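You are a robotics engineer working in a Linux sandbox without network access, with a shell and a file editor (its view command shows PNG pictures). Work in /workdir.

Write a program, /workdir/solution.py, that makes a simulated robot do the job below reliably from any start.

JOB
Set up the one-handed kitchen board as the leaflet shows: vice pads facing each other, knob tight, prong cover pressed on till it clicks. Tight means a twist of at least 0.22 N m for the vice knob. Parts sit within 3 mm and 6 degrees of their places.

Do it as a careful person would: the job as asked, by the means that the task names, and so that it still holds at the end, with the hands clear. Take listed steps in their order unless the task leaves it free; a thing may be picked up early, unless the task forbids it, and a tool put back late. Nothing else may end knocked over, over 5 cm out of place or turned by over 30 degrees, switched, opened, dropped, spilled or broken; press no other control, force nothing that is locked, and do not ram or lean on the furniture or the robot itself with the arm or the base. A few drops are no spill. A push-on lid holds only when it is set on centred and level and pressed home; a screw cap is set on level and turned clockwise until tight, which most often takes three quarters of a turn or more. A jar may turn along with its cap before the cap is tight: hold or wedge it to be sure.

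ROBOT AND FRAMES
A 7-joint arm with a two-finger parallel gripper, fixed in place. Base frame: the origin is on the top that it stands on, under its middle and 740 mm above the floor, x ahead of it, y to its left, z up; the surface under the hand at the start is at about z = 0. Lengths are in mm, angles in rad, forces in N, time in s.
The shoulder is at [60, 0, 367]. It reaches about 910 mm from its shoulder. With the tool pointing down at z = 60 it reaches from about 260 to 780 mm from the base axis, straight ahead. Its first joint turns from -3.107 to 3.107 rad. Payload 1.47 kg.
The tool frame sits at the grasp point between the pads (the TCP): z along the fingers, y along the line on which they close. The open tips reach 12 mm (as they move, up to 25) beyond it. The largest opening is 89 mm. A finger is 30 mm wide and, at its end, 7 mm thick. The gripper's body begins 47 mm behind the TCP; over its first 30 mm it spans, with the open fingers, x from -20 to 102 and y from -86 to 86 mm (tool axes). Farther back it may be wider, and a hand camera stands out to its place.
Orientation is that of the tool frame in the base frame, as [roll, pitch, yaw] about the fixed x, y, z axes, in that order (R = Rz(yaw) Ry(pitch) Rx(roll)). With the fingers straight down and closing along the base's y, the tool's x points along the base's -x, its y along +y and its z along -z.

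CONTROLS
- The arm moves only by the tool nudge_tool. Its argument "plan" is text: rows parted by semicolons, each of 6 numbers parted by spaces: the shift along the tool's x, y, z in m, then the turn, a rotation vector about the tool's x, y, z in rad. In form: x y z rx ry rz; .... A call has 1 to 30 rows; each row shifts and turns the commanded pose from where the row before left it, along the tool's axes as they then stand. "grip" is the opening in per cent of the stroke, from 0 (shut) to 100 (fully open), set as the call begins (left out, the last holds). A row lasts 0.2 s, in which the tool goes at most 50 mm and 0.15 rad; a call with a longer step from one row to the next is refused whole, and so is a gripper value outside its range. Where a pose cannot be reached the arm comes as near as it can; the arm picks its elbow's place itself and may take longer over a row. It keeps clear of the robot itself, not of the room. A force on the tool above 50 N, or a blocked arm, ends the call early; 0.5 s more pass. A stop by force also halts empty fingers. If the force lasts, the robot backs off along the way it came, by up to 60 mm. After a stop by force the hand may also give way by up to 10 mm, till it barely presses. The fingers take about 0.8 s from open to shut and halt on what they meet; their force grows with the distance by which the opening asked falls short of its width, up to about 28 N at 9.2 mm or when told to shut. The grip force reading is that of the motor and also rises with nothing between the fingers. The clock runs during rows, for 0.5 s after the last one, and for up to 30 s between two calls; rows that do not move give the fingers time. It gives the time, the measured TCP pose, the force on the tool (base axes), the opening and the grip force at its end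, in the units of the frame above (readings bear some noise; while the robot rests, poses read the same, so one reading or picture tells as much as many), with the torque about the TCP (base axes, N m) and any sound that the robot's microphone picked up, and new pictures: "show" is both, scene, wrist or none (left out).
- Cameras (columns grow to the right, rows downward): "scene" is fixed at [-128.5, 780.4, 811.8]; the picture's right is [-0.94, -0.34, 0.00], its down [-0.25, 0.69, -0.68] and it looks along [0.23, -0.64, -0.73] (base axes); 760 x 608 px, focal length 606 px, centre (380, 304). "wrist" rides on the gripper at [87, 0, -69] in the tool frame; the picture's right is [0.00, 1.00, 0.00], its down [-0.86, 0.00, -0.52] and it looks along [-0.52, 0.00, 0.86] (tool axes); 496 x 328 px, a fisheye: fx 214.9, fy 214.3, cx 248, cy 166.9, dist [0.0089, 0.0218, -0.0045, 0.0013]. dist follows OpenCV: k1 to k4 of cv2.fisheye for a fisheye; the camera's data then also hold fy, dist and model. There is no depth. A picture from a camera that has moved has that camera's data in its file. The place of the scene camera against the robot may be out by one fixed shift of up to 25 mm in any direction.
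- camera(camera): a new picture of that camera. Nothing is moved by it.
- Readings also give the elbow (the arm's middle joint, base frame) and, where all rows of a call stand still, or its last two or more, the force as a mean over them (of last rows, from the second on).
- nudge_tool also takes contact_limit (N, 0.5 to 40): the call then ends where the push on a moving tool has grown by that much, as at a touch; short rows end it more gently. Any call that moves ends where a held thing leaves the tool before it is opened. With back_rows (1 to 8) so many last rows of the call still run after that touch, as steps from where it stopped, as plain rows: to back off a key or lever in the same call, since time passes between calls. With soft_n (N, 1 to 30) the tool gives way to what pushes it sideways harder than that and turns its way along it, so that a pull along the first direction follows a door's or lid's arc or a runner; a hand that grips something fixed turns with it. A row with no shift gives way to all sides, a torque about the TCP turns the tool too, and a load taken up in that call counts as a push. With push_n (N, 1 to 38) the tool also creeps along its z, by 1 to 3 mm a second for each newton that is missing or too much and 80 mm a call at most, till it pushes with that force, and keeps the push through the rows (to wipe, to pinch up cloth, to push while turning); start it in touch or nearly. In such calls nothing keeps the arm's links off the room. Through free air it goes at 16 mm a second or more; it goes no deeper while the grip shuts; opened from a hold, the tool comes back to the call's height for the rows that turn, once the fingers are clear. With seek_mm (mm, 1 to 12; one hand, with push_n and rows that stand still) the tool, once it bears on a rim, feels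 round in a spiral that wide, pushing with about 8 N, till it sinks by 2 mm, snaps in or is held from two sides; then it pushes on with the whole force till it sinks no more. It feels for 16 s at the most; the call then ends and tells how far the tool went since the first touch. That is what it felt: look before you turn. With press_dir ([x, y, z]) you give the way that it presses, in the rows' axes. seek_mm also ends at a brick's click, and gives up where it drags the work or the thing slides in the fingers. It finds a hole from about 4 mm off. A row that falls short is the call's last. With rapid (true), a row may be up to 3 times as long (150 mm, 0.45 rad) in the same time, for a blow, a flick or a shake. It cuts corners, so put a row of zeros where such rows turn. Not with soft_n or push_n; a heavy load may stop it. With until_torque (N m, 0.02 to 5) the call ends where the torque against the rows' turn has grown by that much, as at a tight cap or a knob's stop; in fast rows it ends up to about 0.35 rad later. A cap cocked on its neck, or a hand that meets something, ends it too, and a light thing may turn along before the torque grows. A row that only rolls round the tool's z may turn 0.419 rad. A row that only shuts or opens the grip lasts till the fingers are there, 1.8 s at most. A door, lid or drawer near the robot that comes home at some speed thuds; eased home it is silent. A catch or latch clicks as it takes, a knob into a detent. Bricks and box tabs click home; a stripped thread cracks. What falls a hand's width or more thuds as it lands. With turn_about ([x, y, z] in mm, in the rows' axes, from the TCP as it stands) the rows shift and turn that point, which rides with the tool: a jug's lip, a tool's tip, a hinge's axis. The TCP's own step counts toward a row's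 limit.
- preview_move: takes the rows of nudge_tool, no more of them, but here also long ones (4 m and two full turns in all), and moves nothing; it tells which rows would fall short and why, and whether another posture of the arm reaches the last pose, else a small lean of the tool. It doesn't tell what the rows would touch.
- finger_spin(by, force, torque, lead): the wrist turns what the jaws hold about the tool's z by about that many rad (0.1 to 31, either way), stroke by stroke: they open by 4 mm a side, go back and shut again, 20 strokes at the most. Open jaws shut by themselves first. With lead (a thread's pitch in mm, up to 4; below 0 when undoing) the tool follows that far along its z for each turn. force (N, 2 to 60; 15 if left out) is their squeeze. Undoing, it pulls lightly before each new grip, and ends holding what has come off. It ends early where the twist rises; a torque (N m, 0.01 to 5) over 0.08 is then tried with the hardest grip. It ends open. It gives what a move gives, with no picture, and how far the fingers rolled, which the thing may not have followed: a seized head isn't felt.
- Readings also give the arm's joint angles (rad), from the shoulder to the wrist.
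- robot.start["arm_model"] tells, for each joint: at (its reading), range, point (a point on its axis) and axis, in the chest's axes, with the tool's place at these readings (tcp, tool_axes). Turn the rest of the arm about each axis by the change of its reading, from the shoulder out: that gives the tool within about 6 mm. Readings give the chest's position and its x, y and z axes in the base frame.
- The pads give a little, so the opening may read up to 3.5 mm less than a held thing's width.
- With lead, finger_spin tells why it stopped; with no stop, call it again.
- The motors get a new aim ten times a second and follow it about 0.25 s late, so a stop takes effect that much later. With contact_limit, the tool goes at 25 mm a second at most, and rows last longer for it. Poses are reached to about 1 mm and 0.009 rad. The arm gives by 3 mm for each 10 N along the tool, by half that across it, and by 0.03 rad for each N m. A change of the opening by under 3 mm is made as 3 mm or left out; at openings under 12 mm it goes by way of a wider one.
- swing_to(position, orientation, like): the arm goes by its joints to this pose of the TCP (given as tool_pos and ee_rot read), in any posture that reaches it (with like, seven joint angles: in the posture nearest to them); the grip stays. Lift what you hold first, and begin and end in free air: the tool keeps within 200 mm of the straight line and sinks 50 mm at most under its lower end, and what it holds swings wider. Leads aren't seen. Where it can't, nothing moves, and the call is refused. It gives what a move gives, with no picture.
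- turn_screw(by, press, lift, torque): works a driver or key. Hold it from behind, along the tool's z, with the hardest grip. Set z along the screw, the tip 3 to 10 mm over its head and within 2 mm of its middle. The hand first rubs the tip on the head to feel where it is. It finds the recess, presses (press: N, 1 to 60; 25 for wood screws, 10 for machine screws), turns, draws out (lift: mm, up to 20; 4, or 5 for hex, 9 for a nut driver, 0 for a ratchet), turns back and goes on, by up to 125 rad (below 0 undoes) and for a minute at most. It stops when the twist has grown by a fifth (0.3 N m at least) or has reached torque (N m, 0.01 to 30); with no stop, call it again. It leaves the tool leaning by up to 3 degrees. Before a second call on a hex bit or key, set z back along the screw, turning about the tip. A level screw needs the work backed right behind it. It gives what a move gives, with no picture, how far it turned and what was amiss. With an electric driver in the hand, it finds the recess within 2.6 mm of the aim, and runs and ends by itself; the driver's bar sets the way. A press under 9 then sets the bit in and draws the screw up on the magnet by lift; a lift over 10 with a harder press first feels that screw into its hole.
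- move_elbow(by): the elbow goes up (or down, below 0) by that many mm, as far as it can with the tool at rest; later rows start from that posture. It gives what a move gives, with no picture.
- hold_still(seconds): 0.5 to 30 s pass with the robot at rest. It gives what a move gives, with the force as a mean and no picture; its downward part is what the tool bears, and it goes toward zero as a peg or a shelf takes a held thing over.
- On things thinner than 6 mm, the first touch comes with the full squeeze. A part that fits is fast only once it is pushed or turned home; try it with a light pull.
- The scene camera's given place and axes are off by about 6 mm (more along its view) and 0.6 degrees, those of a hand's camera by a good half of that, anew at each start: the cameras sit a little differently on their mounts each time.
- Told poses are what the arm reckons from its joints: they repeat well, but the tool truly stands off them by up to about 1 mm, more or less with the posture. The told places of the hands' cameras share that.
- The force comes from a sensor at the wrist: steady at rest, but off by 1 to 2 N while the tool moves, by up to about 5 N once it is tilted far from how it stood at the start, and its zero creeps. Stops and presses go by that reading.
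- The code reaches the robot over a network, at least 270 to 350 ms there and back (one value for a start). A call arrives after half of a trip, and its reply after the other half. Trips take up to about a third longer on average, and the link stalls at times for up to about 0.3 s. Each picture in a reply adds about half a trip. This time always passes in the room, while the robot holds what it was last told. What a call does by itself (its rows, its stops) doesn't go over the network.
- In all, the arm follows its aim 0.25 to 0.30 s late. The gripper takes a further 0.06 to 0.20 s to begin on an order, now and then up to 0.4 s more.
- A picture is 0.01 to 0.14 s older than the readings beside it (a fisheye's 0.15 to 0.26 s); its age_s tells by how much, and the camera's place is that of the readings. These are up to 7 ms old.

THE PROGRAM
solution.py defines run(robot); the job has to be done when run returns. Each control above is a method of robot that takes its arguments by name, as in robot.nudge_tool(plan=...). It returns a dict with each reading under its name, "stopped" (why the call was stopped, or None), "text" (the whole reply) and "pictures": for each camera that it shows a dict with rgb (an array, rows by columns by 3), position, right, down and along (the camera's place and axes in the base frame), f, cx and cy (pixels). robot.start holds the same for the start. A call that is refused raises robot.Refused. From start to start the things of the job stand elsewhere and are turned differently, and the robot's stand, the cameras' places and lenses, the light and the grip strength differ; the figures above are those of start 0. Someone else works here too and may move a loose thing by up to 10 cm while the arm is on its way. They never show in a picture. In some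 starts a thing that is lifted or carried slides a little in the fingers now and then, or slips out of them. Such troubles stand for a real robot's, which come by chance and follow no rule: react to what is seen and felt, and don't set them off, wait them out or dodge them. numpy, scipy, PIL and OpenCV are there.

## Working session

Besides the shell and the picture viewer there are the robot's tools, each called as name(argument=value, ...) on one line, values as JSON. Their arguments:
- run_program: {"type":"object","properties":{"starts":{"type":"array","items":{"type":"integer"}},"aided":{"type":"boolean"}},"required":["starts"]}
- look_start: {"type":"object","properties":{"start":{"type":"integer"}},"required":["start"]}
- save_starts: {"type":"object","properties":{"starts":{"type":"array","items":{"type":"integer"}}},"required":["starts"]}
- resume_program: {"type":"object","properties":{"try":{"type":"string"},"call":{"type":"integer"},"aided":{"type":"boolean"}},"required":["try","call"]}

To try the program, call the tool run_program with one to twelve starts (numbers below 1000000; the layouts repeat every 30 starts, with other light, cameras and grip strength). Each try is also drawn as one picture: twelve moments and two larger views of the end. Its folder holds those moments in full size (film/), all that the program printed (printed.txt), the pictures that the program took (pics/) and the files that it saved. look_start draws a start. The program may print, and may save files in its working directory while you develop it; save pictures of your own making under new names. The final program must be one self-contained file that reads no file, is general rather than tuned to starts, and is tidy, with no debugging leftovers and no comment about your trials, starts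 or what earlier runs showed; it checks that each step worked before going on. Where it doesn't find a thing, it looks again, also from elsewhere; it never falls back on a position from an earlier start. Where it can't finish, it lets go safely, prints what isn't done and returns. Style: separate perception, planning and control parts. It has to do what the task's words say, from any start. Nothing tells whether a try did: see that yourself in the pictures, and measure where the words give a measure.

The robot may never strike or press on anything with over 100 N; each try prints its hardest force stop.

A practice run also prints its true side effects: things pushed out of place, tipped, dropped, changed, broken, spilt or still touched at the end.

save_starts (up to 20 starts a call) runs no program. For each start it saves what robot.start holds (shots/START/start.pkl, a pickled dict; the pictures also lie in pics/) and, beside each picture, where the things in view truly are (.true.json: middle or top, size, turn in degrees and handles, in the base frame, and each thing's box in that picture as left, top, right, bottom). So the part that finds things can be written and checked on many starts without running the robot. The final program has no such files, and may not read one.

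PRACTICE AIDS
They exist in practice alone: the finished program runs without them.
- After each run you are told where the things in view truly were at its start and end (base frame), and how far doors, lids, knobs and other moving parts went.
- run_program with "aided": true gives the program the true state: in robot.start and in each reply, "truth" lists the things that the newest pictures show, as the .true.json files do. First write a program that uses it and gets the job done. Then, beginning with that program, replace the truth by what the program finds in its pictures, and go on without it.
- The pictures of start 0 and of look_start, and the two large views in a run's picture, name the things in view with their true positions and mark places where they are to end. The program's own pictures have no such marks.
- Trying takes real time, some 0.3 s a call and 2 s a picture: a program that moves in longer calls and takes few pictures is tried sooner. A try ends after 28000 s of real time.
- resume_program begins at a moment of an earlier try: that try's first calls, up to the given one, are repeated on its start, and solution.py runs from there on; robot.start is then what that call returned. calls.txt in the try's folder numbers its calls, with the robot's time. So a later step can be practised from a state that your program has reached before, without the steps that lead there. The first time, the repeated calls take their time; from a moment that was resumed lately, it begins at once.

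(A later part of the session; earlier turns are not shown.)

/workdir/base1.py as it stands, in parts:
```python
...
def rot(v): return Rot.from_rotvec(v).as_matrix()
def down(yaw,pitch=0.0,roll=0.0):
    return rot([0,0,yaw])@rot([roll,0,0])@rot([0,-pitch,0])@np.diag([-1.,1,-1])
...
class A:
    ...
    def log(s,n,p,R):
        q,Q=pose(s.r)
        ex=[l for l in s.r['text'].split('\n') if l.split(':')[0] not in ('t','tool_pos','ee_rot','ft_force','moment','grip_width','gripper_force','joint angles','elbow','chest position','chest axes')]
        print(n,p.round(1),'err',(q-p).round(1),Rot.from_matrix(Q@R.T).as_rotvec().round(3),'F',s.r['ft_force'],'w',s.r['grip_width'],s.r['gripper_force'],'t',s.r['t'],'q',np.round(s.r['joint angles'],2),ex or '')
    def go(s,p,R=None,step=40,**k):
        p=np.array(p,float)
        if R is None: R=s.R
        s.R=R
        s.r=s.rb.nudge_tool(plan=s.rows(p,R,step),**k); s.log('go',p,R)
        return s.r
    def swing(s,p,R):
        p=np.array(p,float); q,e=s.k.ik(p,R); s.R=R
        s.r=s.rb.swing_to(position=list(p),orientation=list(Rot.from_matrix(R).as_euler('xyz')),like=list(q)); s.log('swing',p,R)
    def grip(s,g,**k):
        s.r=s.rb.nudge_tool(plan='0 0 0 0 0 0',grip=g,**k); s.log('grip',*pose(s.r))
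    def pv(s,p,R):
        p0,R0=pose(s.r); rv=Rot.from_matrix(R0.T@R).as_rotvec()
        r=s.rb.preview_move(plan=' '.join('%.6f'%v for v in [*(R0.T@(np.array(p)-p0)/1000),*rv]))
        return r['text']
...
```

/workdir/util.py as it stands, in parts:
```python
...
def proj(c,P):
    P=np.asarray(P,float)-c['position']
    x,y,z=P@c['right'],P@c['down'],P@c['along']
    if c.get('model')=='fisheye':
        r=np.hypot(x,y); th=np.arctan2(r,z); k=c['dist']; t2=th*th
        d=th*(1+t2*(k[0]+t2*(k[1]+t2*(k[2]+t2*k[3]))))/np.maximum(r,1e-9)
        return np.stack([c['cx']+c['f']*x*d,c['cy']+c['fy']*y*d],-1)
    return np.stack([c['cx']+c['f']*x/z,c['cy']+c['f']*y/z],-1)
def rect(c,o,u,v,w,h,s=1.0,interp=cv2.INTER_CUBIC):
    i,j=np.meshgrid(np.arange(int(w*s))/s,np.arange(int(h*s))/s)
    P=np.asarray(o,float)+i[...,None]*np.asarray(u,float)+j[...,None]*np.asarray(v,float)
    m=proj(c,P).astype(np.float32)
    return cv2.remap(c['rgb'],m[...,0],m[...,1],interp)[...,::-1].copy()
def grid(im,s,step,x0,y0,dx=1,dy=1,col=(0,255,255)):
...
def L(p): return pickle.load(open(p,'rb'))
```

```bash
cd /workdir; head -24 runs/006_start0/printed.txt | cut -c1-230; python3 -c "
from util import *
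d='runs/006_start0/'
ims=[L(d+f'b{k}.pkl')['pictures']['wrist']['rgb'][...,::-1] for k in (0,1,2,3,4,5,6,8,9)]
cv2.imwrite('v/a.png',np.vstack([np.hstack(ims[i:i+3]) for i in (0,3,6)]))
"
```

```text
swing [300. 290. 250.] err [ 0.5 -0.1  0.3] [ 0.     0.001 -0.   ] F [0.3, 0.2, -0.1] w 88.7 0.0 t 6.1 q [ 0.8  -0.21  0.08  2.5   0.02  0.85  2.44] 
swing [260. 130. 150.] err [ 0.1 -0.2 -0.3] [ 0.002  0.002 -0.   ] F [0.0, 0.1, 0.0] w 88.7 0.0 t 9.2 q [ 0.57 -0.43  0.01  3.05  0.01  0.52  0.57] 
go [260. 130. 100.] err [ 0.2  0.2 -0.1] [-0.     0.003 -0.001] F [0.1, 0.1, -0.1] w 88.7 0.1 t 11.0 q [ 0.56 -0.13  0.01  3.05  0.02  0.22  0.56] ["joints allow a turn about the tool's z of: [2.618, -4.363]"]
go [260.  20. 100.] err [-1.  -0.2  0.1] [-0.002 -0.002  0.002] F [0.1, 0.0, -0.1] w 88.7 0.1 t 13.3 q [ 0.44 -0.28 -0.6   3.16 -0.65  0.27  0.49] ["joints allow a turn about the tool's z of: [2.618, -4.014]"]
go [260. -80. 100.] err [0.7 0.2 0.2] [-0.002 -0.002  0.002] F [0.1, 0.1, -0.1] w 88.7 0.2 t 15.4 q [ 0.21 -0.25 -0.85  3.1  -0.74  0.28  0.09] ["joints allow a turn about the tool's z of: [3.665, -3.491]"]
go [260. -80. 170.] err [-0.7 -0.1 -0.2] [-0.002 -0.005 -0.   ] F [0.0, 0.1, -0.1] w 88.7 0.1 t 17.2 q [ 0.12 -0.79 -0.72  3.08 -0.68  0.83  0.07] ["joints allow a turn about the tool's z of: [3.665, -3.491]"]
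go [260.  20. 170.] err [ 1.5 -0.1  0.7] [ 0.006  0.004 -0.005] F [0.2, -0.3, 0.1] w 88.7 0.1 t 20.0 q [ 0.55 -0.86 -0.68  3.12 -0.66  0.88 -0.42] ["joints allow a turn about the tool's z of: [4.189, -2.967]"]
go [260.  60. 100.] err [ 0.1 -0.6 -0.3] [-0.003 -0.002 -0.004] F [0.0, 0.1, -0.1] w 88.7 0.1 t 22.4 q [ 0.86 -0.28 -0.87  3.11 -0.8   0.3  -0.78] ["joints allow a turn about the tool's z of: [4.538, -2.618]"]
go [260. -60. 100.] err [-0.2  0.3 -0.7] [ 0.    -0.004  0.005] F [-0.1, 0.2, 0.0] w 88.7 0.0 t 24.6 q [ 0.51 -0.36 -1.18  3.08 -1.04  0.39 -1.21] ["joints allow a turn about the tool's z of: [5.061, -1.92]"]
go [260.  60. 120.] err [ 0.1 -0.1  0.3] [ 0.002  0.003 -0.   ] F [0.2, -0.1, -0.2] w 88.7 0.0 t 28.4 q [ 0.61 -0.42 -0.53  3.14 -0.52  0.42  0.6 ] ["joints allow a turn about the tool's z of: [2.967, -4.189]"]
go [280. 100. 120.] err [0.6 0.2 0. ] [-0.003  0.002 -0.   ] F [0.0, 0.3, -0.3] w 12.0 0.1 t 31.6 q [ 0.5  -0.25 -0.1   3.05 -0.08  0.35  2.05] ["joints allow a turn about the tool's z of: [1.396, -5.76]"]
60 0  1: the arm would meet the robot's body; short by 46.0 mm and 0.0 rad; no clear posture reaches the last pose from here)
60 0.25 : the arm would meet the robot's body; short by 34.0 mm and 0.052 rad; no clear posture reaches the last pose from here)
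60 0.5 : the arm would meet the robot's body; short by 16.0 mm and 0.052 rad; no clear posture reaches the last pose from here)
60 0.8 : the arm would meet the robot's body; short by 21.0 mm and 0.105 rad; no clear posture reaches the last pose from here)
80 0  1: the arm would meet the robot's body; short by 58.0 mm and 0.0 rad; no clear posture reaches the last pose from here)
80 0.25 : the arm would meet the robot's body; short by 25.0 mm and 0.035 rad; no clear posture reaches the last pose from here)
80 0.5 1: the arm would meet the robot's body; short by 21.0 mm and 0.07 rad; no clear posture reaches the last pose from here)
80 0.8 : the arm would meet the robot's body; short by 21.0 mm and 0.122 rad; no clear posture reaches the last pose from here)
100 0  1: the arm would meet the robot's body; short by 57.0 mm and 0.0 rad; no clear posture reaches the last pose from here)
100 0.25 : the arm would meet the robot's body; short by 30.0 mm and 0.052 rad; no clear posture reaches the last pose from here)
100 0.5 1: the arm would meet the robot's body; short by 20.0 mm and 0.07 rad; no clear posture reaches the last pose from here)
100 0.8 : the arm would meet the robot's body; short by 20.0 mm and 0.122 rad; no clear posture reaches the last pose from here)
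120 0  1: the arm would meet the robot's body; short by 58.0 mm and 0.0 rad; no clear posture reaches the last pose from here)
```

View /workdir/v/a.png

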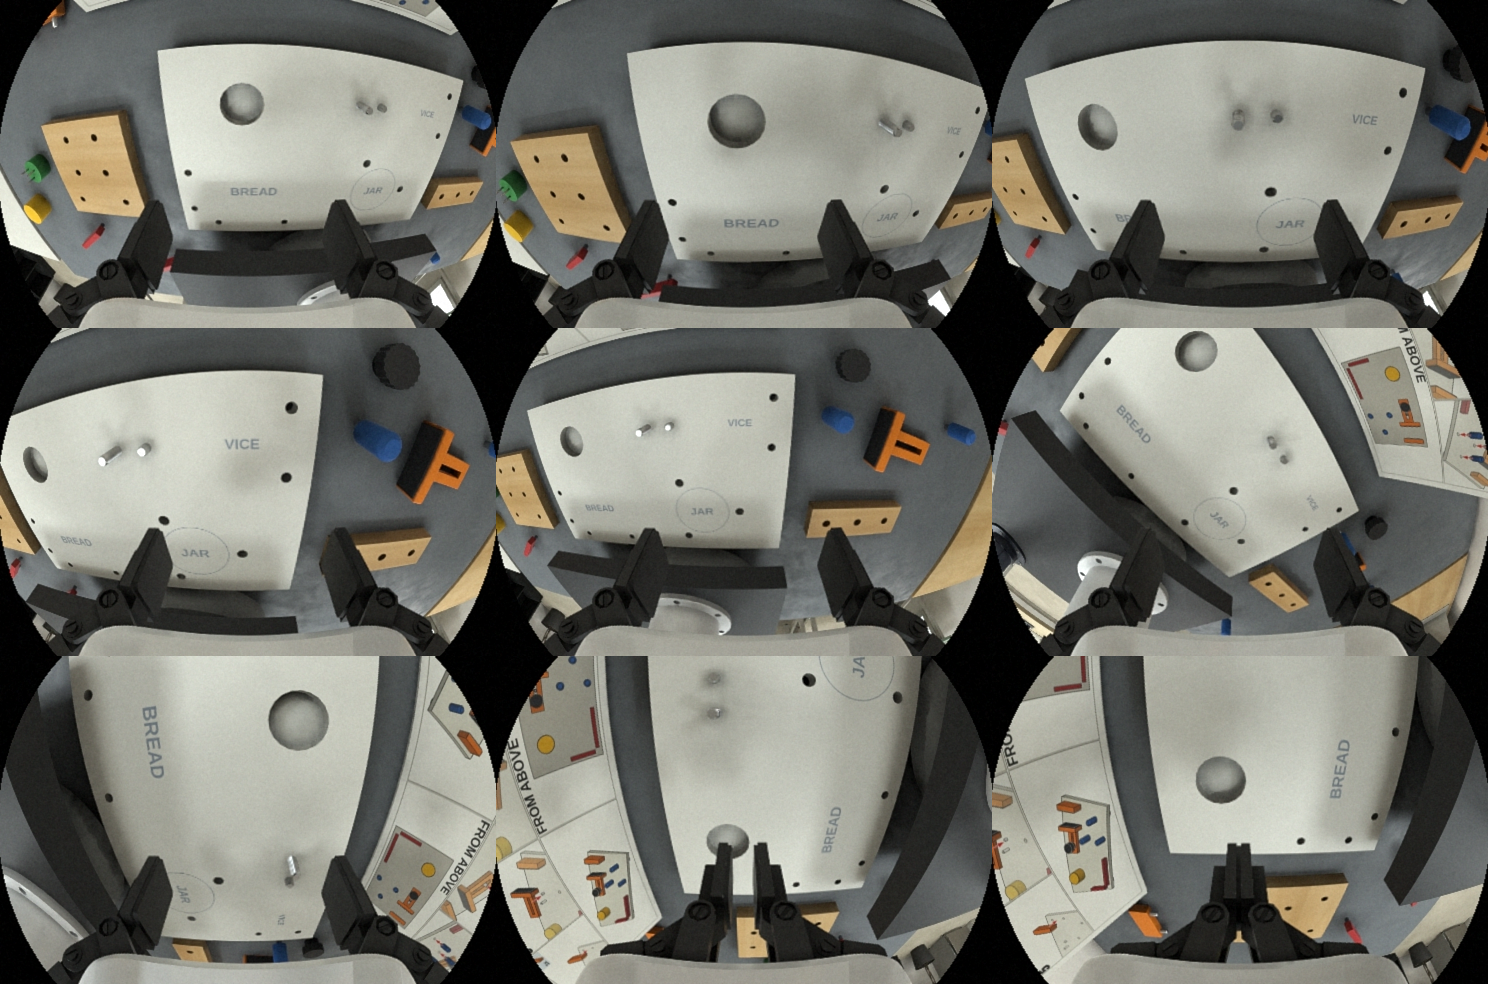

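```bash
cd /workdir; cat > ba0.py <<'E'
from util import *
from scipy.spatial.transform import Rotation as Rot
from scipy.optimize import least_squares
np.set_printoptions(suppress=True,precision=3,linewidth=170)
d='runs/006_start0/'
rs=[L(d+f'b{k}.pkl') for k in range(10)]
H=np.array([(-126,-94),(-46,-94),(-154,-69),(-154,-19),(150,85),(150,35),(47,-6),(115,-46),(47,-86)],float)
def W(h,z): return np.array([240+h[1],40-h[0],z])
for r in rs[:3]:
    c=r['pictures']['wrist']; R=Rot.from_euler('xyz',r['ee_rot']).as_matrix()
    print(R.T@(c['position']-r['tool_pos']),R.T@c['along'],R.T@c['right'])
obs=[]
for k,r in enumerate(rs):
    c=r['pictures']['wrist']; g=c['rgb'].astype(float).mean(2)
    for j,h in enumerate(H):
        p=W(h,25)
        ok=True
        for it in range(3):
            w=24 if it==0 else 18
            im=rect(c,p-[w/2,w/2,0],[1,0,0],[0,1,0],w+.25,w+.25,4).astype(float).mean(2)
            bg=np.percentile(im,70); lo=im.min()
            m=np.clip(((bg-im)/(bg-lo+1e-6)-.25)/.5,0,1)
            a=m.sum()/16
            yy,xx=np.mgrid[:im.shape[0],:im.shape[1]]/4-w/2
            p=p+[(m*xx).sum()/m.sum(),(m*yy).sum()/m.sum(),0]
        if bg<100 or lo>bg*.5 or m[0].sum()+m[-1].sum()+m[:,0].sum()+m[:,-1].sum()>.5: continue
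        obs.append((k,j,*proj(c,p),2*np.sqrt(a/np.pi)))
obs=np.array(obs)
def cam(r,x):
    c=dict(r['pictures']['wrist']); C=np.stack([c['right'],c['down'],c['along']],1)
    c['position']=c['position']+C@x[:3]; C=C@Rot.from_rotvec(x[3:6]).as_matrix(); c['right'],c['down'],c['along']=C.T
    return c
def res(x):
    cs=[cam(r,x) for r in rs]; h=x[7:].reshape(-1,2)
    return np.r_[np.concatenate([proj(cs[int(o[0])],W(h[int(o[1])],x[6]))-o[2:4] for o in obs]),x[:3]/10,(x[6]-25)*float(__import__('sys').argv[1])]
s=least_squares(res,np.r_[np.zeros(6),25,H.ravel()],loss='soft_l1',f_scale=.5)
print(len(obs),s.x[:7],np.std(s.fun)); print(s.x[7:].reshape(-1,2)); print([np.median(obs[obs[:,1]==j,4]).round(2) for j in range(9)])
for k in range(10): print(k,res(s.x)[:-4].reshape(-1,2)[obs[:,0]==k].round(1).tolist())
np.save('cal0.npy',s.x[:7])
ims=[grid(rect(cam(rs[k],s.x),[240+120,40+180,s.x[6]],[0,-1,0],[-1,0,0],360,240,2),2,20,-180,120,1,-1) for k in (1,2,4,8)]
cv2.imwrite('v/a.png',np.vstack([np.hstack(ims[:2]),np.hstack(ims[2:])]))
E
python3 ba0.py 0.01
```

```text
Traceback (most recent call last):
  File "/workdir/ba0.py", line 10, in <module>
    c=r['pictures']['wrist']; R=Rot.from_euler('xyz',r['ee_rot']).as_matrix()
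                                                     ~^^^^^^^^^^
KeyError: 'ee_rot'
```

View /workdir/v/a.png

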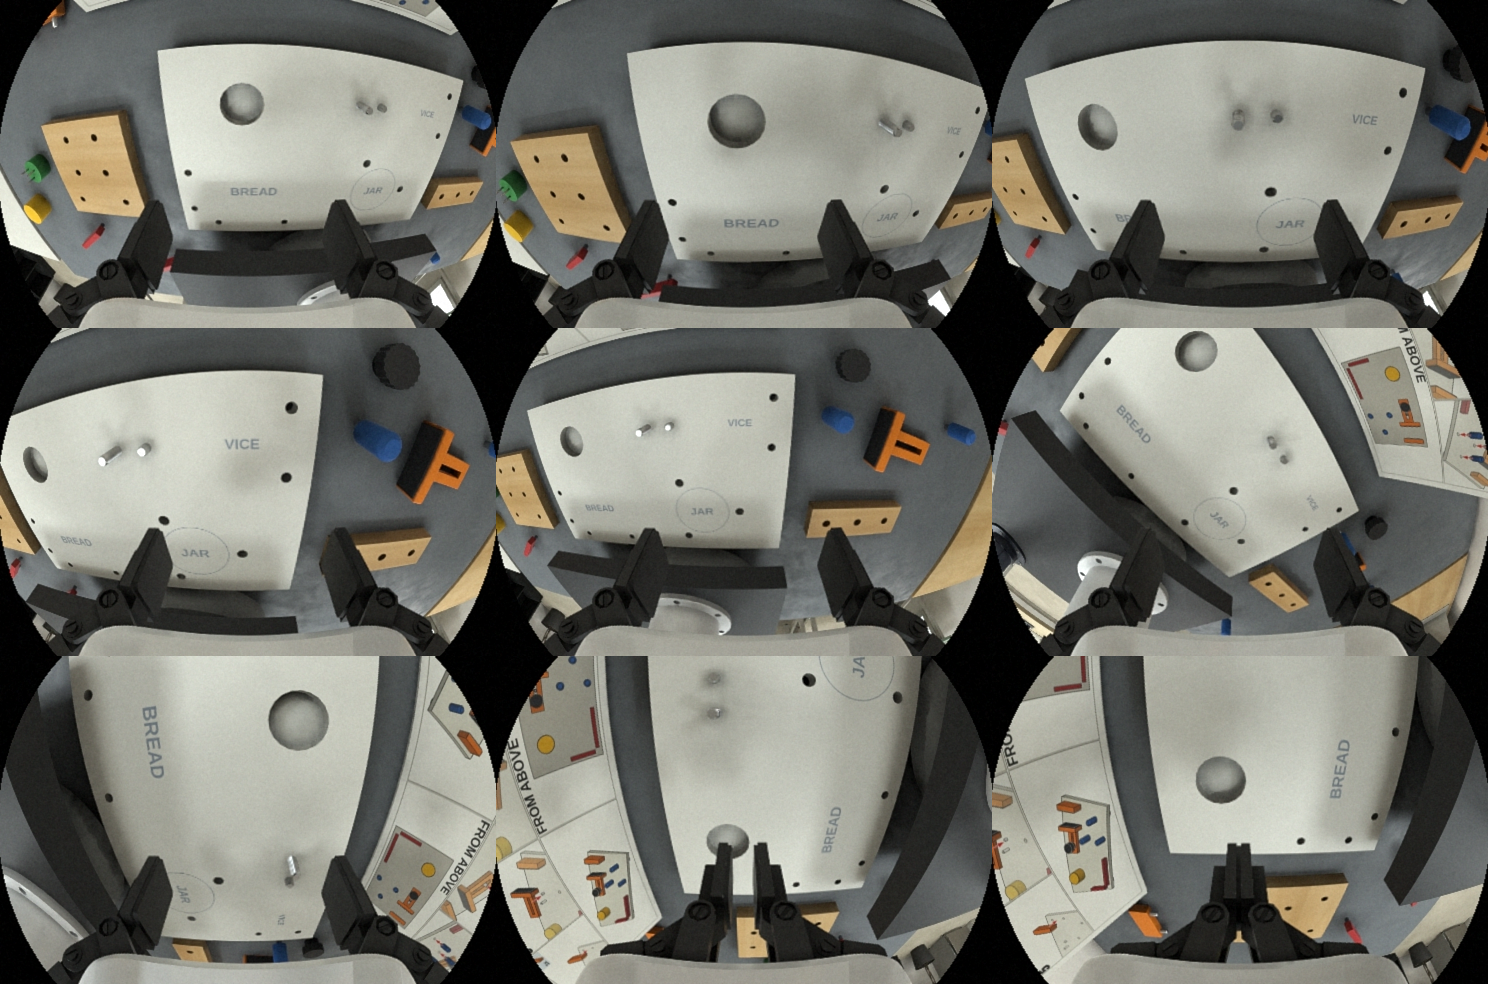

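```bash
cd /workdir; python3 - <<'E'
import re
s=open('ba0.py').read()
s=s.replace("for r in rs[:3]:\n","for r in [L(f'shots/{i}/start.pkl') for i in range(4)]:\n")
open('ba0.py','w').write(s)
E
python3 ba0.py 0.01; python3 -c "
from util import *
r=L('runs/006_start0/b0.pkl'); print(r.keys(), r['text'])"
```

```text
[ 85.6     0.121 -69.1  ] [-0.516 -0.     0.857] [0.001 1.    0.001]
[ 87.6     0.389 -69.2  ] [-0.517  0.001  0.856] [ 0.002  1.    -0.001]
[ 85.599  -0.795 -69.2  ] [-0.518  0.     0.855] [-0.  1. -0.]
[ 87.6    -0.093 -69.2  ] [-0.519 -0.     0.855] [-0.  1.  0.]
50 [ 0.817  3.154  0.192  0.001  0.001  0.003 28.276] 0.14205964311067484
[[-130.975  -93.234]
 [ -43.216  -93.337]
 [-154.945  -69.91 ]
 [-154.804  -18.132]
 [ 149.314   86.534]
 [ 149.314   34.71 ]
 [  46.397   -6.449]
 [ 115.194  -46.301]
 [  47.     -86.   ]]
[np.float64(nan), np.float64(7.61), np.float64(7.56), np.float64(7.77), np.float64(7.62), np.float64(7.66), np.float64(9.7), np.float64(9.59), np.float64(nan)]
0 [[0.3, -0.1], [0.2, 0.0], [-0.1, -0.1], [0.0, -0.2], [0.1, -0.2], [-0.0, -0.2]]
1 [[-0.2, 0.0], [-0.0, 0.0], [-0.1, 0.1], [-0.1, -0.0], [-0.0, 0.0], [-0.2, 0.0], [-0.0, -0.1]]
2 [[0.1, -0.0], [0.0, 0.1], [-0.0, 0.2], [-0.2, 0.1], [-0.1, 0.1], [-0.2, 0.2]]
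3 [[0.1, 0.2], [-0.1, -0.1], [0.0, -0.1], [-0.0, 0.0], [-0.0, 0.1]]
4 [[0.1, -0.1], [0.0, -0.1], [0.2, 0.1], [0.1, 0.1], [0.0, 0.1], [0.0, 0.1]]
5 [[0.1, 0.0], [-0.0, -0.3], [0.0, -0.2], [0.2, -0.0], [0.3, -0.0], [0.4, -0.1], [0.3, -0.0]]
6 [[-0.4, 0.2], [-0.4, 0.1], [0.0, 0.1], [-0.3, -0.1]]
7 [[0.2, -0.0], [0.1, -0.1], [-0.2, 0.0], [0.0, 0.0]]
8 [[-0.2, 0.2], [-0.2, 0.1], [-0.1, -0.1]]
9 [[0.1, 0.0], [0.3, -0.1]]
dict_keys(['stopped', 'text', 'taken', 'truth', 'pictures']) taken/workdir/ba0.py:25: RuntimeWarning: invalid value encountered in scalar divide
  p=p+[(m*xx).sum()/m.sum(),(m*yy).sum()/m.sum(),0]
numpy/_core/fromnumeric.py:3860: RuntimeWarning: Mean of empty slice.
  return _methods._mean(a, axis=axis, dtype=dtype,
numpy/_core/_methods.py:144: RuntimeWarning: invalid value encountered in scalar divide
  ret = ret.dtype.type(ret / rcount)
```

View /workdir/v/a.png

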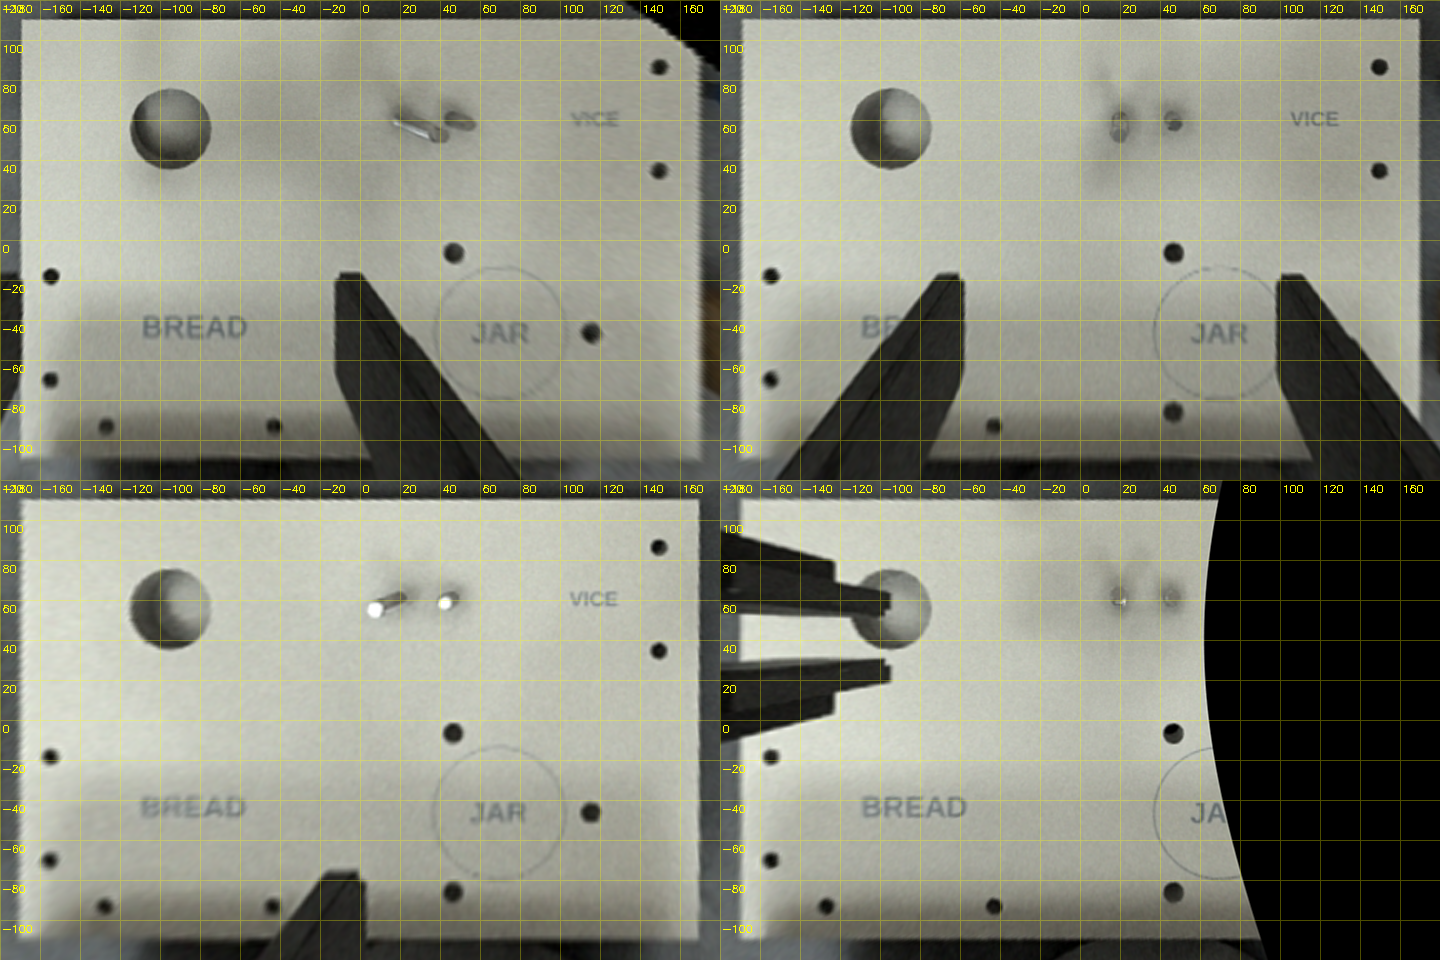

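```bash
cd /workdir; cat >> base1.py <<'E'
def wrap(a): return (a+np.pi)%(2*np.pi)-np.pi
def best(p,yaw,n=2):
    az=np.arctan2(p[1],p[0]-60)
    return min((yaw+k*2*np.pi/n for k in range(n)),key=lambda h:abs(wrap(h-az-np.pi)))
def tip(w): return 12+np.sqrt(55**2-(w/2-9)**2)-42.04
def truth(r,n): return [t for t in r['truth'] if n in t['name']]
def shot(a,name,show='wrist'):
    a.r=a.rb.nudge_tool(plan='0 0 0 0 0 0',show=show); pickle.dump(a.r,open(name+'.pkl','wb')); return a.r
E
cat base1.py > solution.py; cat >> solution.py <<'E'
def run(robot):
    a=A(robot); pi=np.pi; T=robot.start
    sc=T['pictures']['scene']
    for name,key,w,gz,dy in (('long bread','LG',12,14,0),('fixed vice','FJ',76,2,90),('prong holder','PH',40,6,0),('prong cover','PC',48,15,0),('sliding','SJ',34,2,0),('knob','K',36,12,0),('peg','P',22,25,0)):
        t=truth(T,name)[0]; c=np.array(t['centre']); az=np.arctan2(c[1],c[0]-60)
        a.swing([c[0],c[1],300],down(az+pi)) if key in('LG','SJ') else 0
        for k,(dh,off) in enumerate(((0,0),(-1.3,0),(1.3,0),(0,-70))):
            h=az+pi+dh; hv=np.array([np.cos(h),np.sin(h),0])
            p=np.array([c[0],c[1],75])-hv*off
            if k==0: a.swing([*p[:2],130],down(h))
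            a.go(p,down(h)); shot(a,f'{key}{k}')
        h=best(c,np.radians(t['yaw']+dy)) if key in('LG','FJ','SJ') else az+pi
        if key=='SJ': c=c-15*np.array([np.cos(np.radians(t['yaw'])),np.sin(np.radians(t['yaw'])),0])
        a.go([c[0],c[1],110],down(h),grip=min(100,(w+24)/.89))
        z=gz+tip(w)
        a.go([c[0],c[1],z+25]); a.go([c[0],c[1],z],contact_limit=8); a.grip(0); shot(a,f'{key}h0')
        a.go([c[0],c[1],z+120]); shot(a,f'{key}h1')
        if key in('PH','PC','K','SJ'):
            a.go([c[0],c[1],330])
            p=sc['position']+sc['along']*560+np.array([150,0,120]); d=sc['position']-p; d/=np.linalg.norm(d)
            hh=np.arctan2(d[1],d[0])
            try:
                a.swing([300,-300,400],down(pi*.75))
                a.swing(p,down(hh,np.radians(100))@rot([0,0,pi])); shot(a,f'{key}h2','both')
                a.swing([300,-300,400],down(pi*.75))
            except Exception as e: print(e)
            a.swing([c[0],c[1],330],down(h)); a.go([c[0],c[1],z+40])
        a.go([c[0],c[1],z+5]); a.go([c[0],c[1],z-2],contact_limit=5); a.grip(min(100,(w+24)/.89)); a.go([c[0],c[1],300 if key=='PC' else 130]); a.grip(100)
E
```

```text
(no output)
```

run_program(starts=[7], aided=true)

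```text
start 7: the program ran to its end; ended at 294 s after 169 calls; force stops 0; side effects: none; picture: runs/007_start7/film.png
truly, at the start (base frame, mm): long bread guard middle [136.0, 461.0, 17.0], turned -71.0 degrees; short bread guard middle [50.0, 293.0, 17.0], turned 45.0 degrees; prong holder middle [184.0, 575.0, 23.0], turned 80.0 degrees; fixed vice jaw middle [431.0, 369.0, 10.0], turned -33.0 degrees; sliding vice jaw middle [437.0, -272.0, 17.0], turned -65.0 degrees; jar peg middle [237.0, -395.0, 27.0], turned -103.0 degrees; jar peg middle [324.0, -396.0, 27.0], turned 4.0 degrees; jar peg middle [141.0, -239.0, 27.0], turned -24.0 degrees; prong cover middle [367.0, 459.0, 19.0], turned -82.0 degrees; vice knob middle [302.0, -212.0, 14.0], turned -34.0 degrees; leaflet middle [532.0, 37.0, 133.0], turned -92.0 degrees; parts block middle [265.0, 340.0, 10.0], turned -90.0 degrees; one-handed kitchen board middle [290.0, 40.0, 26.0], turned -90.0 degrees
truly, at the end (base frame, mm): long bread guard middle [136.0, 462.0, 17.0], turned -71.0 degrees; short bread guard middle [50.0, 293.0, 17.0], turned 45.0 degrees; prong holder middle [184.0, 576.0, 23.0], turned 83.0 degrees; fixed vice jaw middle [431.0, 370.0, 10.0], turned -33.0 degrees; sliding vice jaw middle [438.0, -273.0, 17.0], turned -65.0 degrees; jar peg middle [236.0, -395.0, 27.0], turned -103.0 degrees; jar peg middle [324.0, -396.0, 27.0], turned 4.0 degrees; jar peg middle [141.0, -239.0, 27.0], turned -24.0 degrees; vice knob middle [302.0, -211.0, 14.0], turned -33.0 degrees; parts block middle [215.0, -245.0, 10.0], turned -90.0 degrees
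3, -0.3] w 88.9 0.1 t 276.4 q [-1.13  0.27 -0.02  2.63  0.03  0.25 -0.03] ["joints allow a turn about the tool's z of: [3.84, -3.84]"]
go [ 237. -395.  110.] err [-0.2  0.2  0.2] [-0.004 -0.    -0.004] F [0.1, -0.3, 0.0] w 46.1 0.1 t 279.2 q [-1.11  0.3  -0.04  2.39  0.02  0.45 -0.01] ["joints allow a turn about the tool's z of: [3.84, -3.84]"]
go [ 237.  -395.    74.9] err [ 0.4  0.4 -0.7] [0.005 0.001 0.005] F [0.2, -0.1, -0.3] w 46.1 0.0 t 280.2 q [-1.12  0.41 -0.03  2.37  0.04  0.37 -0.03] ["joints allow a turn about the tool's z of: [3.84, -3.84]"]
go [ 237.  -395.    49.9] err [ 0.  -0.2  0.3] [-0.005 -0.001 -0.004] F [0.3, -0.3, -0.1] w 46.1 0.1 t 282.0 q [-1.11  0.48 -0.03  2.37  0.04  0.29 -0.03] ["joints allow a turn about the tool's z of: [3.84, -3.84]"]
grip [ 236.9 -395.    50.3] err [0. 0. 0.] [0. 0. 0.] F [0.4, -0.1, 0.3] w 20.5 27.7 t 283.6 q [-1.11  0.48 -0.03  2.37  0.04  0.29 -0.03] ['mean force: [0.45, -0.16, 0.27]', "joints allow a turn about the tool's z of: [3.84, -3.84]"]
go [ 237.  -395.   169.9] err [-0.6 -0.1 -0.3] [ 0.002 -0.001 -0.002] F [0.6, -0.4, -0.8] w 20.5 27.9 t 286.1 q [-1.08  0.14 -0.07  2.37  0.02  0.62 -0.02] ["joints allow a turn about the tool's z of: [3.142, -3.142]"]
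go [ 237.  -395.    54.9] err [ 1.4 -0.4  0.3] [-0.001  0.001  0.006] F [0.6, -0.1, -0.6] w 20.5 27.9 t 288.7 q [-1.13  0.47 -0.02  2.36  0.02  0.31 -0.02] ["joints allow a turn about the tool's z of: [3.84, -3.84]"]
go [ 237.  -395.    47.9] err [-0.9  0.2  2.6] [-0.001  0.001  0.001] F [0.0, -0.4, 0.0] w 20.5 28.0 t 290.1 q [-1.13  0.48 -0.02  2.36  0.02  0.3  -0.02] ["joints allow a turn about the tool's z of: [3.84, -3.84]", "stopped in row 1: the force on the tool changed by as much as was asked; the commanded pose now lies on the row's line, as far along as the tool got"]
grip [ 236.1 -394.8   50.5] err [0. 0. 0.] [0. 0. 0.] F [0.3, -0.2, -0.1] w 46.1 0.1 t 291.5 q [-1.13  0.48 -0.02  2.36  0.02  0.3  -0.02] ['mean force: [0.12, -0.27, -0.04]', "joints allow a turn about the tool's z of: [3.84, -3.84]"]
go [ 237. -395.  130.] err [ 0.   0.8 -0.8] [-0.001  0.001  0.002] F [0.4, -0.2, -0.5] w 46.1 0.0 t 292.7 q [-1.11  0.25 -0.04  2.39  0.02  0.5  -0.01] ["joints allow a turn about the tool's z of: [3.84, -3.84]"]
grip [ 237.  -394.7  130.1] err [0. 0. 0.] [0. 0. 0.] F [0.4, -0.3, -0.2] w 88.9 0.0 t 294.3 q [-1.11  0.25 -0.04  2.39  0.02  0.51 -0.01] ['mean force: [0.37, -0.28, -0.28]', "joints allow a turn about the tool's z of: [3.84, -3.84]"]
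```

```bash
cd /workdir; grep -v '^go\|^swing\|^grip' runs/007_start7/printed.txt | cut -c1-200; grep '^grip' runs/007_start7/printed.txt | grep -v ' 0\.[0-9] t' | cut -c1-110; python3 -c "
from util import *
d='runs/007_start7/'
rows=[]
for k in ('LG','FJ','PH','PC','SJ','K','P'):
    rows.append(np.hstack([L(d+f'{k}{j}.pkl')['pictures']['wrist']['rgb'][y:y+200,128:368,::-1] for j,y in (('0',60),('1',60),('2',60),('3',0),('h0',100),('h1',100))]))
cv2.imwrite('v/a.png',np.vstack(rows))
"; ls runs/007_start7/*h2*
```

```text
it found no way there; nothing moved
it found no way there; nothing moved
it found no way there; nothing moved
it found no way there; nothing moved
grip [135.6 460.   38.5] err [0. 0. 0.] [0. 0. 0.] F [0.0, -0.2, 0.2] w 11.9 28.1 t 27.6 q [ 1.29  0.58  0.1  
grip [431.  369.2  18.8] err [0. 0. 0.] [0. 0. 0.] F [0.5, -0.1, 0.4] w 76.0 27.5 t 63.0 q [ 0.71  0.75  0.07 
grip [183.7 574.9  29.5] err [0. 0. 0.] [0. 0. 0.] F [0.3, -0.3, 0.5] w 39.6 27.7 t 99.2 q [ 1.33  0.86  0.03 
grip [366.2 459.1  38. ] err [0. 0. 0.] [0. 0. 0.] F [0.3, -0.3, 0.4] w 47.5 27.5 t 149.1 q [ 0.95  0.76  0.04
grip [ 429.7 -257.7   26.5] err [0. 0. 0.] [0. 0. 0.] F [0.4, -0.1, -0.1] w 33.8 28.2 t 200.5 q [-0.52  0.59 -
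grip [ 301.8 -212.7   36.5] err [0. 0. 0.] [0. 0. 0.] F [-0.3, -0.3, 0.3] w 35.6 27.4 t 242.8 q [-0.72  0.36  
grip [ 236.9 -395.    50.3] err [0. 0. 0.] [0. 0. 0.] F [0.4, -0.1, 0.3] w 20.5 27.7 t 283.6 q [-1.11  0.48 -0ls: cannot access 'runs/007_start7/*h2*': No such file or directory
```

View /workdir/v/a.png

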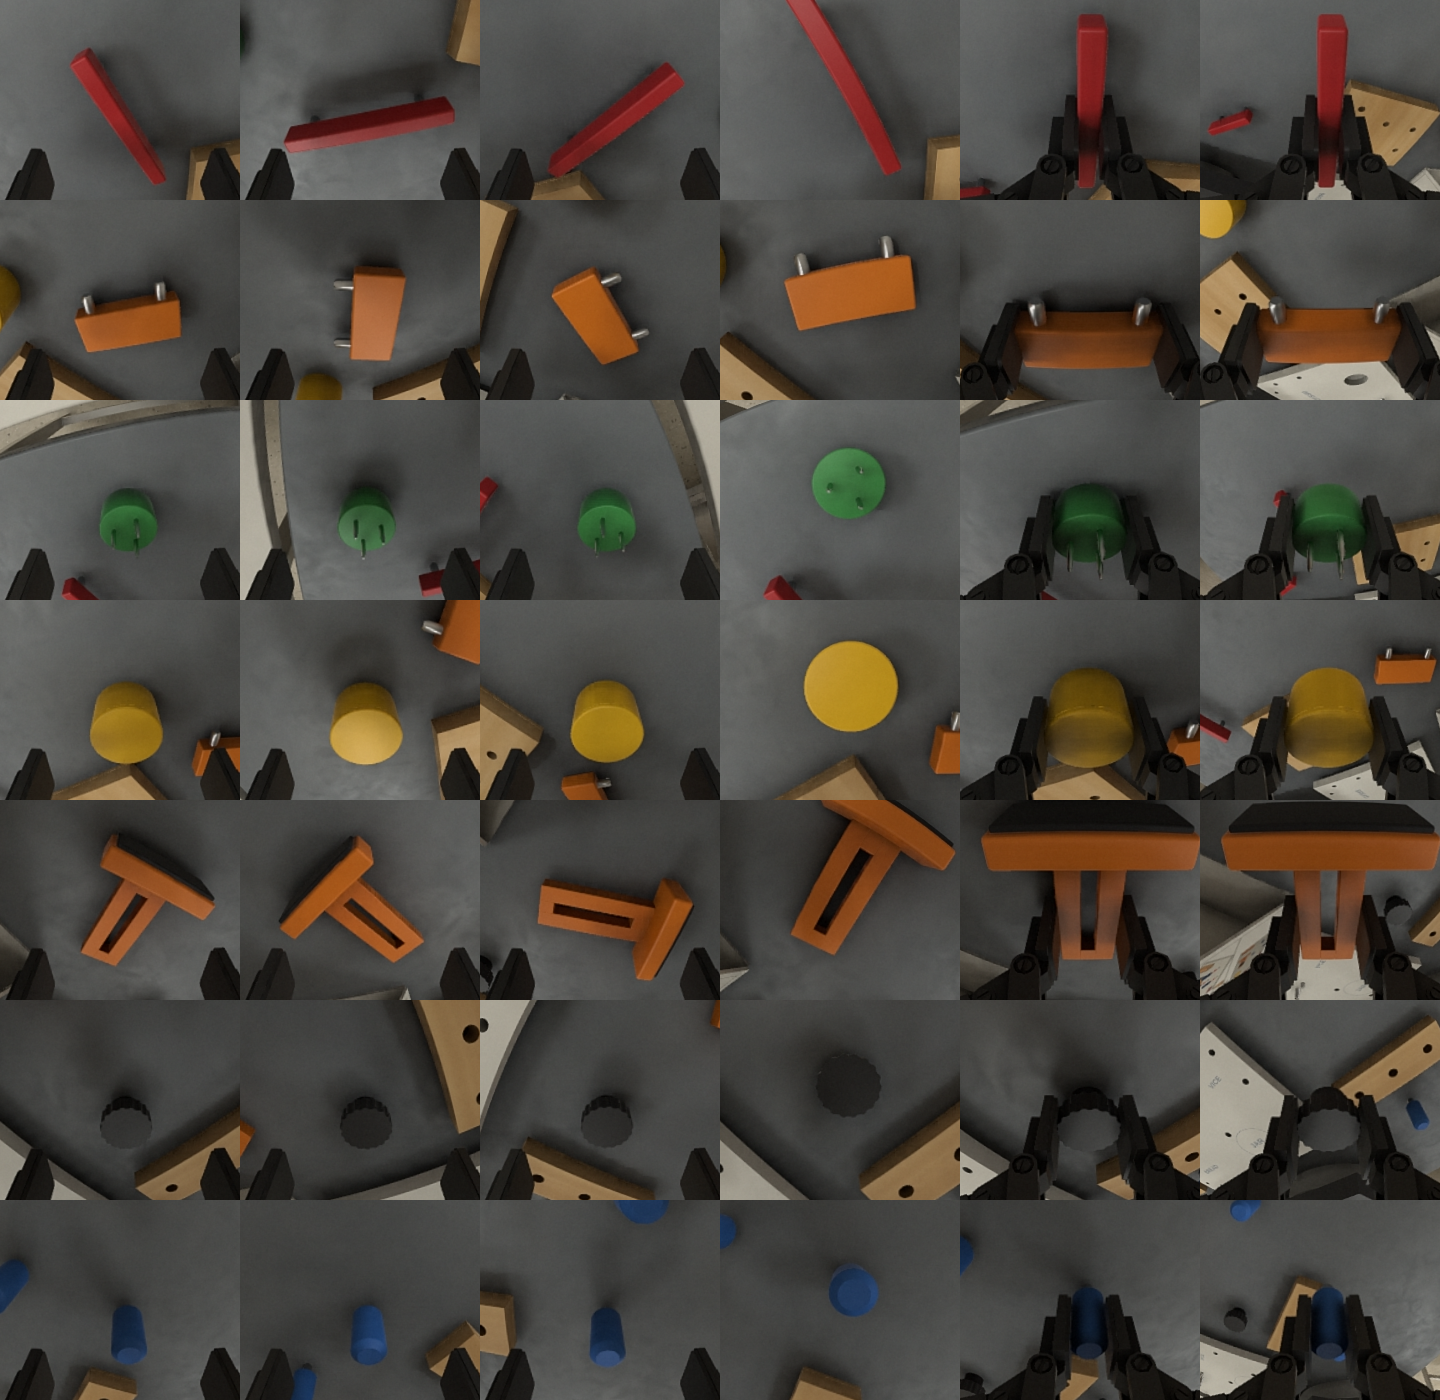

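```bash
cd /workdir; sed -i "s/'chest position','chest axes')\]/'chest position','chest axes','mean force') and not l.startswith('joints allow')]/" base1.py; cat base1.py > solution.py; cat >> solution.py <<'E'
def run(robot):
    a=A(robot); pi=np.pi; T=robot.start
    def side(key,c,h,z=58,back=15):
        hv=np.array([np.cos(h),np.sin(h),0]); c=np.array([c[0],c[1],0.])
        a.swing(c+hv*back+[0,0,170],down(h,.75))
        a.go(c+hv*back+[0,0,z+30]); a.go(c+hv*back+[0,0,z],contact_limit=4); shot(a,key,'both'); a.go(c+hv*back+[0,0,170])
    a.swing([136,461,300],down(-1.7))
    side('LG',[136,461],np.radians(19),z=55)
    side('PH',[184,575],np.radians(0),z=62)
    a.swing([350,350,330],down(-2.2))
    a.swing([300,-300,330],down(2.2))
    side('P',[237,-395],np.radians(-135),z=60)
    side('P2',[324,-396],np.radians(180+35),z=60)
    a.swing([300,-212,200],down(2.4))
    side('K',[302,-212],np.radians(90+25),z=55)
    a.swing([300,-100,150],down(2.8)); a.grip(0)
    for p in ([290,-70],[290,40],[260,160],[330,-180],[300,250]):
        a.go([*p,90]); a.go([*p,60]); a.go([*p,10],contact_limit=3); a.go([*p,90])
    a.go([290,40,90]); a.grip(100); 
    a.go([310,20,80],down(pi,-.6)); shot(a,'B0','both')
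    a.go([310,20,100],down(pi*1.25,0));a.go([330,0,100],down(pi*1.5,0)); a.go([350,0,85],down(pi*1.5,.6)); shot(a,'B1','both')
    a.go([330,0,120],down(pi*1.5,0))
    a.go([330,0,120],down(pi*1,0))
    a.go([330,0,120],down(pi*.5,0)); a.go([350,20,85],down(pi*.5,.6)); shot(a,'B2','both')
    a.go([300,130,100],down(pi*.5,0),grip=30)
    for z in (45,60,80):
        for h in (pi/2,):
            for x in (195,190,185,180,175,170):
                t=a.pv([x,130,z],down(h)); print(z,x,t[-150:])
                if 'every' not in t: break
E
```

```text
(no output)
```

run_program(starts=[7], aided=true)

```text
start 7: the program ran to its end; ended at 117 s after 68 calls; force stops 2, the hardest at 50 N; side effects: none; picture: runs/008_start7/film.png
truly, at the start (base frame, mm): long bread guard middle [136.0, 461.0, 17.0], turned -71.0 degrees; short bread guard middle [50.0, 293.0, 17.0], turned 45.0 degrees; prong holder middle [184.0, 575.0, 23.0], turned 80.0 degrees; fixed vice jaw middle [431.0, 369.0, 10.0], turned -33.0 degrees; sliding vice jaw middle [437.0, -272.0, 17.0], turned -65.0 degrees; jar peg middle [237.0, -395.0, 27.0], turned -103.0 degrees; jar peg middle [324.0, -396.0, 27.0], turned 4.0 degrees; jar peg middle [141.0, -239.0, 27.0], turned -24.0 degrees; prong cover middle [367.0, 459.0, 19.0], turned -82.0 degrees; vice knob middle [302.0, -212.0, 14.0], turned -34.0 degrees; leaflet middle [532.0, 37.0, 133.0], turned -92.0 degrees; parts block middle [265.0, 340.0, 10.0], turned -90.0 degrees; one-handed kitchen board middle [290.0, 40.0, 26.0], turned -90.0 degrees
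truly, at the end (base frame, mm): long bread guard middle [136.0, 461.0, 17.0], turned -71.0 degrees; short bread guard middle [50.0, 293.0, 17.0], turned 45.0 degrees; prong holder middle [184.0, 575.0, 23.0], turned 80.0 degrees; fixed vice jaw middle [431.0, 369.0, 10.0], turned -33.0 degrees; sliding vice jaw middle [437.0, -272.0, 17.0], turned -65.0 degrees; jar peg middle [237.0, -395.0, 27.0], turned -103.0 degrees; jar peg middle [324.0, -396.0, 27.0], turned 4.0 degrees; jar peg middle [141.0, -239.0, 27.0], turned -24.0 degrees; prong cover middle [367.0, 459.0, 19.0], turned -82.0 degrees; vice knob middle [302.0, -212.0, 14.0], turned -34.0 degrees; one-handed kitchen board middle [290.0, 40.0, 26.0], turned -90.0 degrees; leaflet middle [532.0, 37.0, 133.0], turned -92.0 degrees; parts block middle [265.0, 340.0, 10.0], turned -90.0 degrees; parts block middle [215.0, -245.0, 10.0], turned -90.0 degrees
.4] w 88.6 0.2 t 93.7 q [ 1.35  0.77 -1.23  3.15 -0.74 -0.89  1.15] ["out of reach, approached as far as the arm can: row 4 (row 4: the arm would meet the robot's body; short by 6.0 mm and 0.122 rad)", 'stops so far: 2, the hardest at 50 N']
go [310.  20. 100.] err [ 0.1  0.2 -0.5] [0.004 0.001 0.004] F [0.2, -0.1, 0.3] w 88.6 0.1 t 97.6 q [ 1.19  0.79 -1.39  2.68 -1.84 -0.82  1.05] ['stops so far: 2, the hardest at 50 N']
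go [330.   0. 100.] err [0.  0.1 0.1] [-0.004  0.006 -0.002] F [0.5, -0.1, -0.2] w 88.6 0.0 t 99.7 q [ 1.02  0.7  -1.28  2.57 -1.98 -0.73  0.34] ['stops so far: 2, the hardest at 50 N']
go [350.   0.  85.] err [-0.5  0.   0.4] [-0.001 -0.005 -0.   ] F [0.3, 0.7, 1.2] w 88.6 0.1 t 101.6 q [ 1.49  1.31 -1.31  2.31 -2.16 -0.84  1.1 ] ['stops so far: 2, the hardest at 50 N']
go [330.   0. 120.] err [ 0.   0.3 -0.1] [0.004 0.002 0.001] F [0.5, -0.6, 0.1] w 88.6 0.1 t 104.8 q [ 1.08  0.67 -1.36  2.56 -2.06 -0.76  0.4 ] ['stops so far: 2, the hardest at 50 N']
go [330.   0. 120.] err [ 0.4  0.4 -0.2] [-0.007  0.    -0.007] F [0.7, 0.0, 0.2] w 88.6 0.1 t 108.0 q [ 1.17  0.98 -1.48  2.6  -1.84 -1.02  1.82] ['stops so far: 2, the hardest at 50 N']
go [330.   0. 120.] err [-1.   0.9  0. ] [ 0.005 -0.005  0.229] F [0.2, -0.3, 0.5] w 88.6 0.1 t 111.0 q [ 1.19  1.31 -1.54  2.63 -1.67 -1.33  3.06] ['out of reach, approached as far as the arm can: row 11 (row 11: joint 7 at its end (1 is at the shoulder); short by 2.0 mm and 0.105 rad)', 'stops so far: 2, the hardest at 50 N']
go [350.  20.  85.] err [ 0.3 -0.1  0.8] [0.002 0.001 0.003] F [0.0, -1.2, -0.5] w 88.6 0.0 t 112.8 q [ 0.43  1.04 -0.97  2.4  -1.68 -1.38  2.96] ['stops so far: 2, the hardest at 50 N']
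go [300. 130. 100.] err [ 35.2 -76.9  -9.2] [ 0.415 -0.007  0.007] F [-0.2, -1.2, -0.4] w 26.3 0.0 t 115.8 q [ 0.85  1.11 -1.19  2.58 -1.54 -1.4   3.06] ['out of reach, approached as far as the arm can: row 2 (row 2: joint 7 at its end (1 is at the shoulder); short by 13.0 mm and 0.052 rad)', 'stops so far: 2, the hardest at 50 N']
45 195 10.0 mm and 0.017 rad; no clear posture reaches the last pose from here; it does with the tool turned by [-0.192, 0.192, 0.0] rad about the base axes)
60 195 30.0 mm and 0.332 rad; no clear posture reaches the last pose from here; it does with the tool turned by [-0.192, 0.192, 0.0] rad about the base axes)
80 195 all short: row 1 (row 1: joint 7 at its end (1 is at the shoulder); short by 141.0 mm and 0.367 rad; another posture of the arm reaches the last pose)
```

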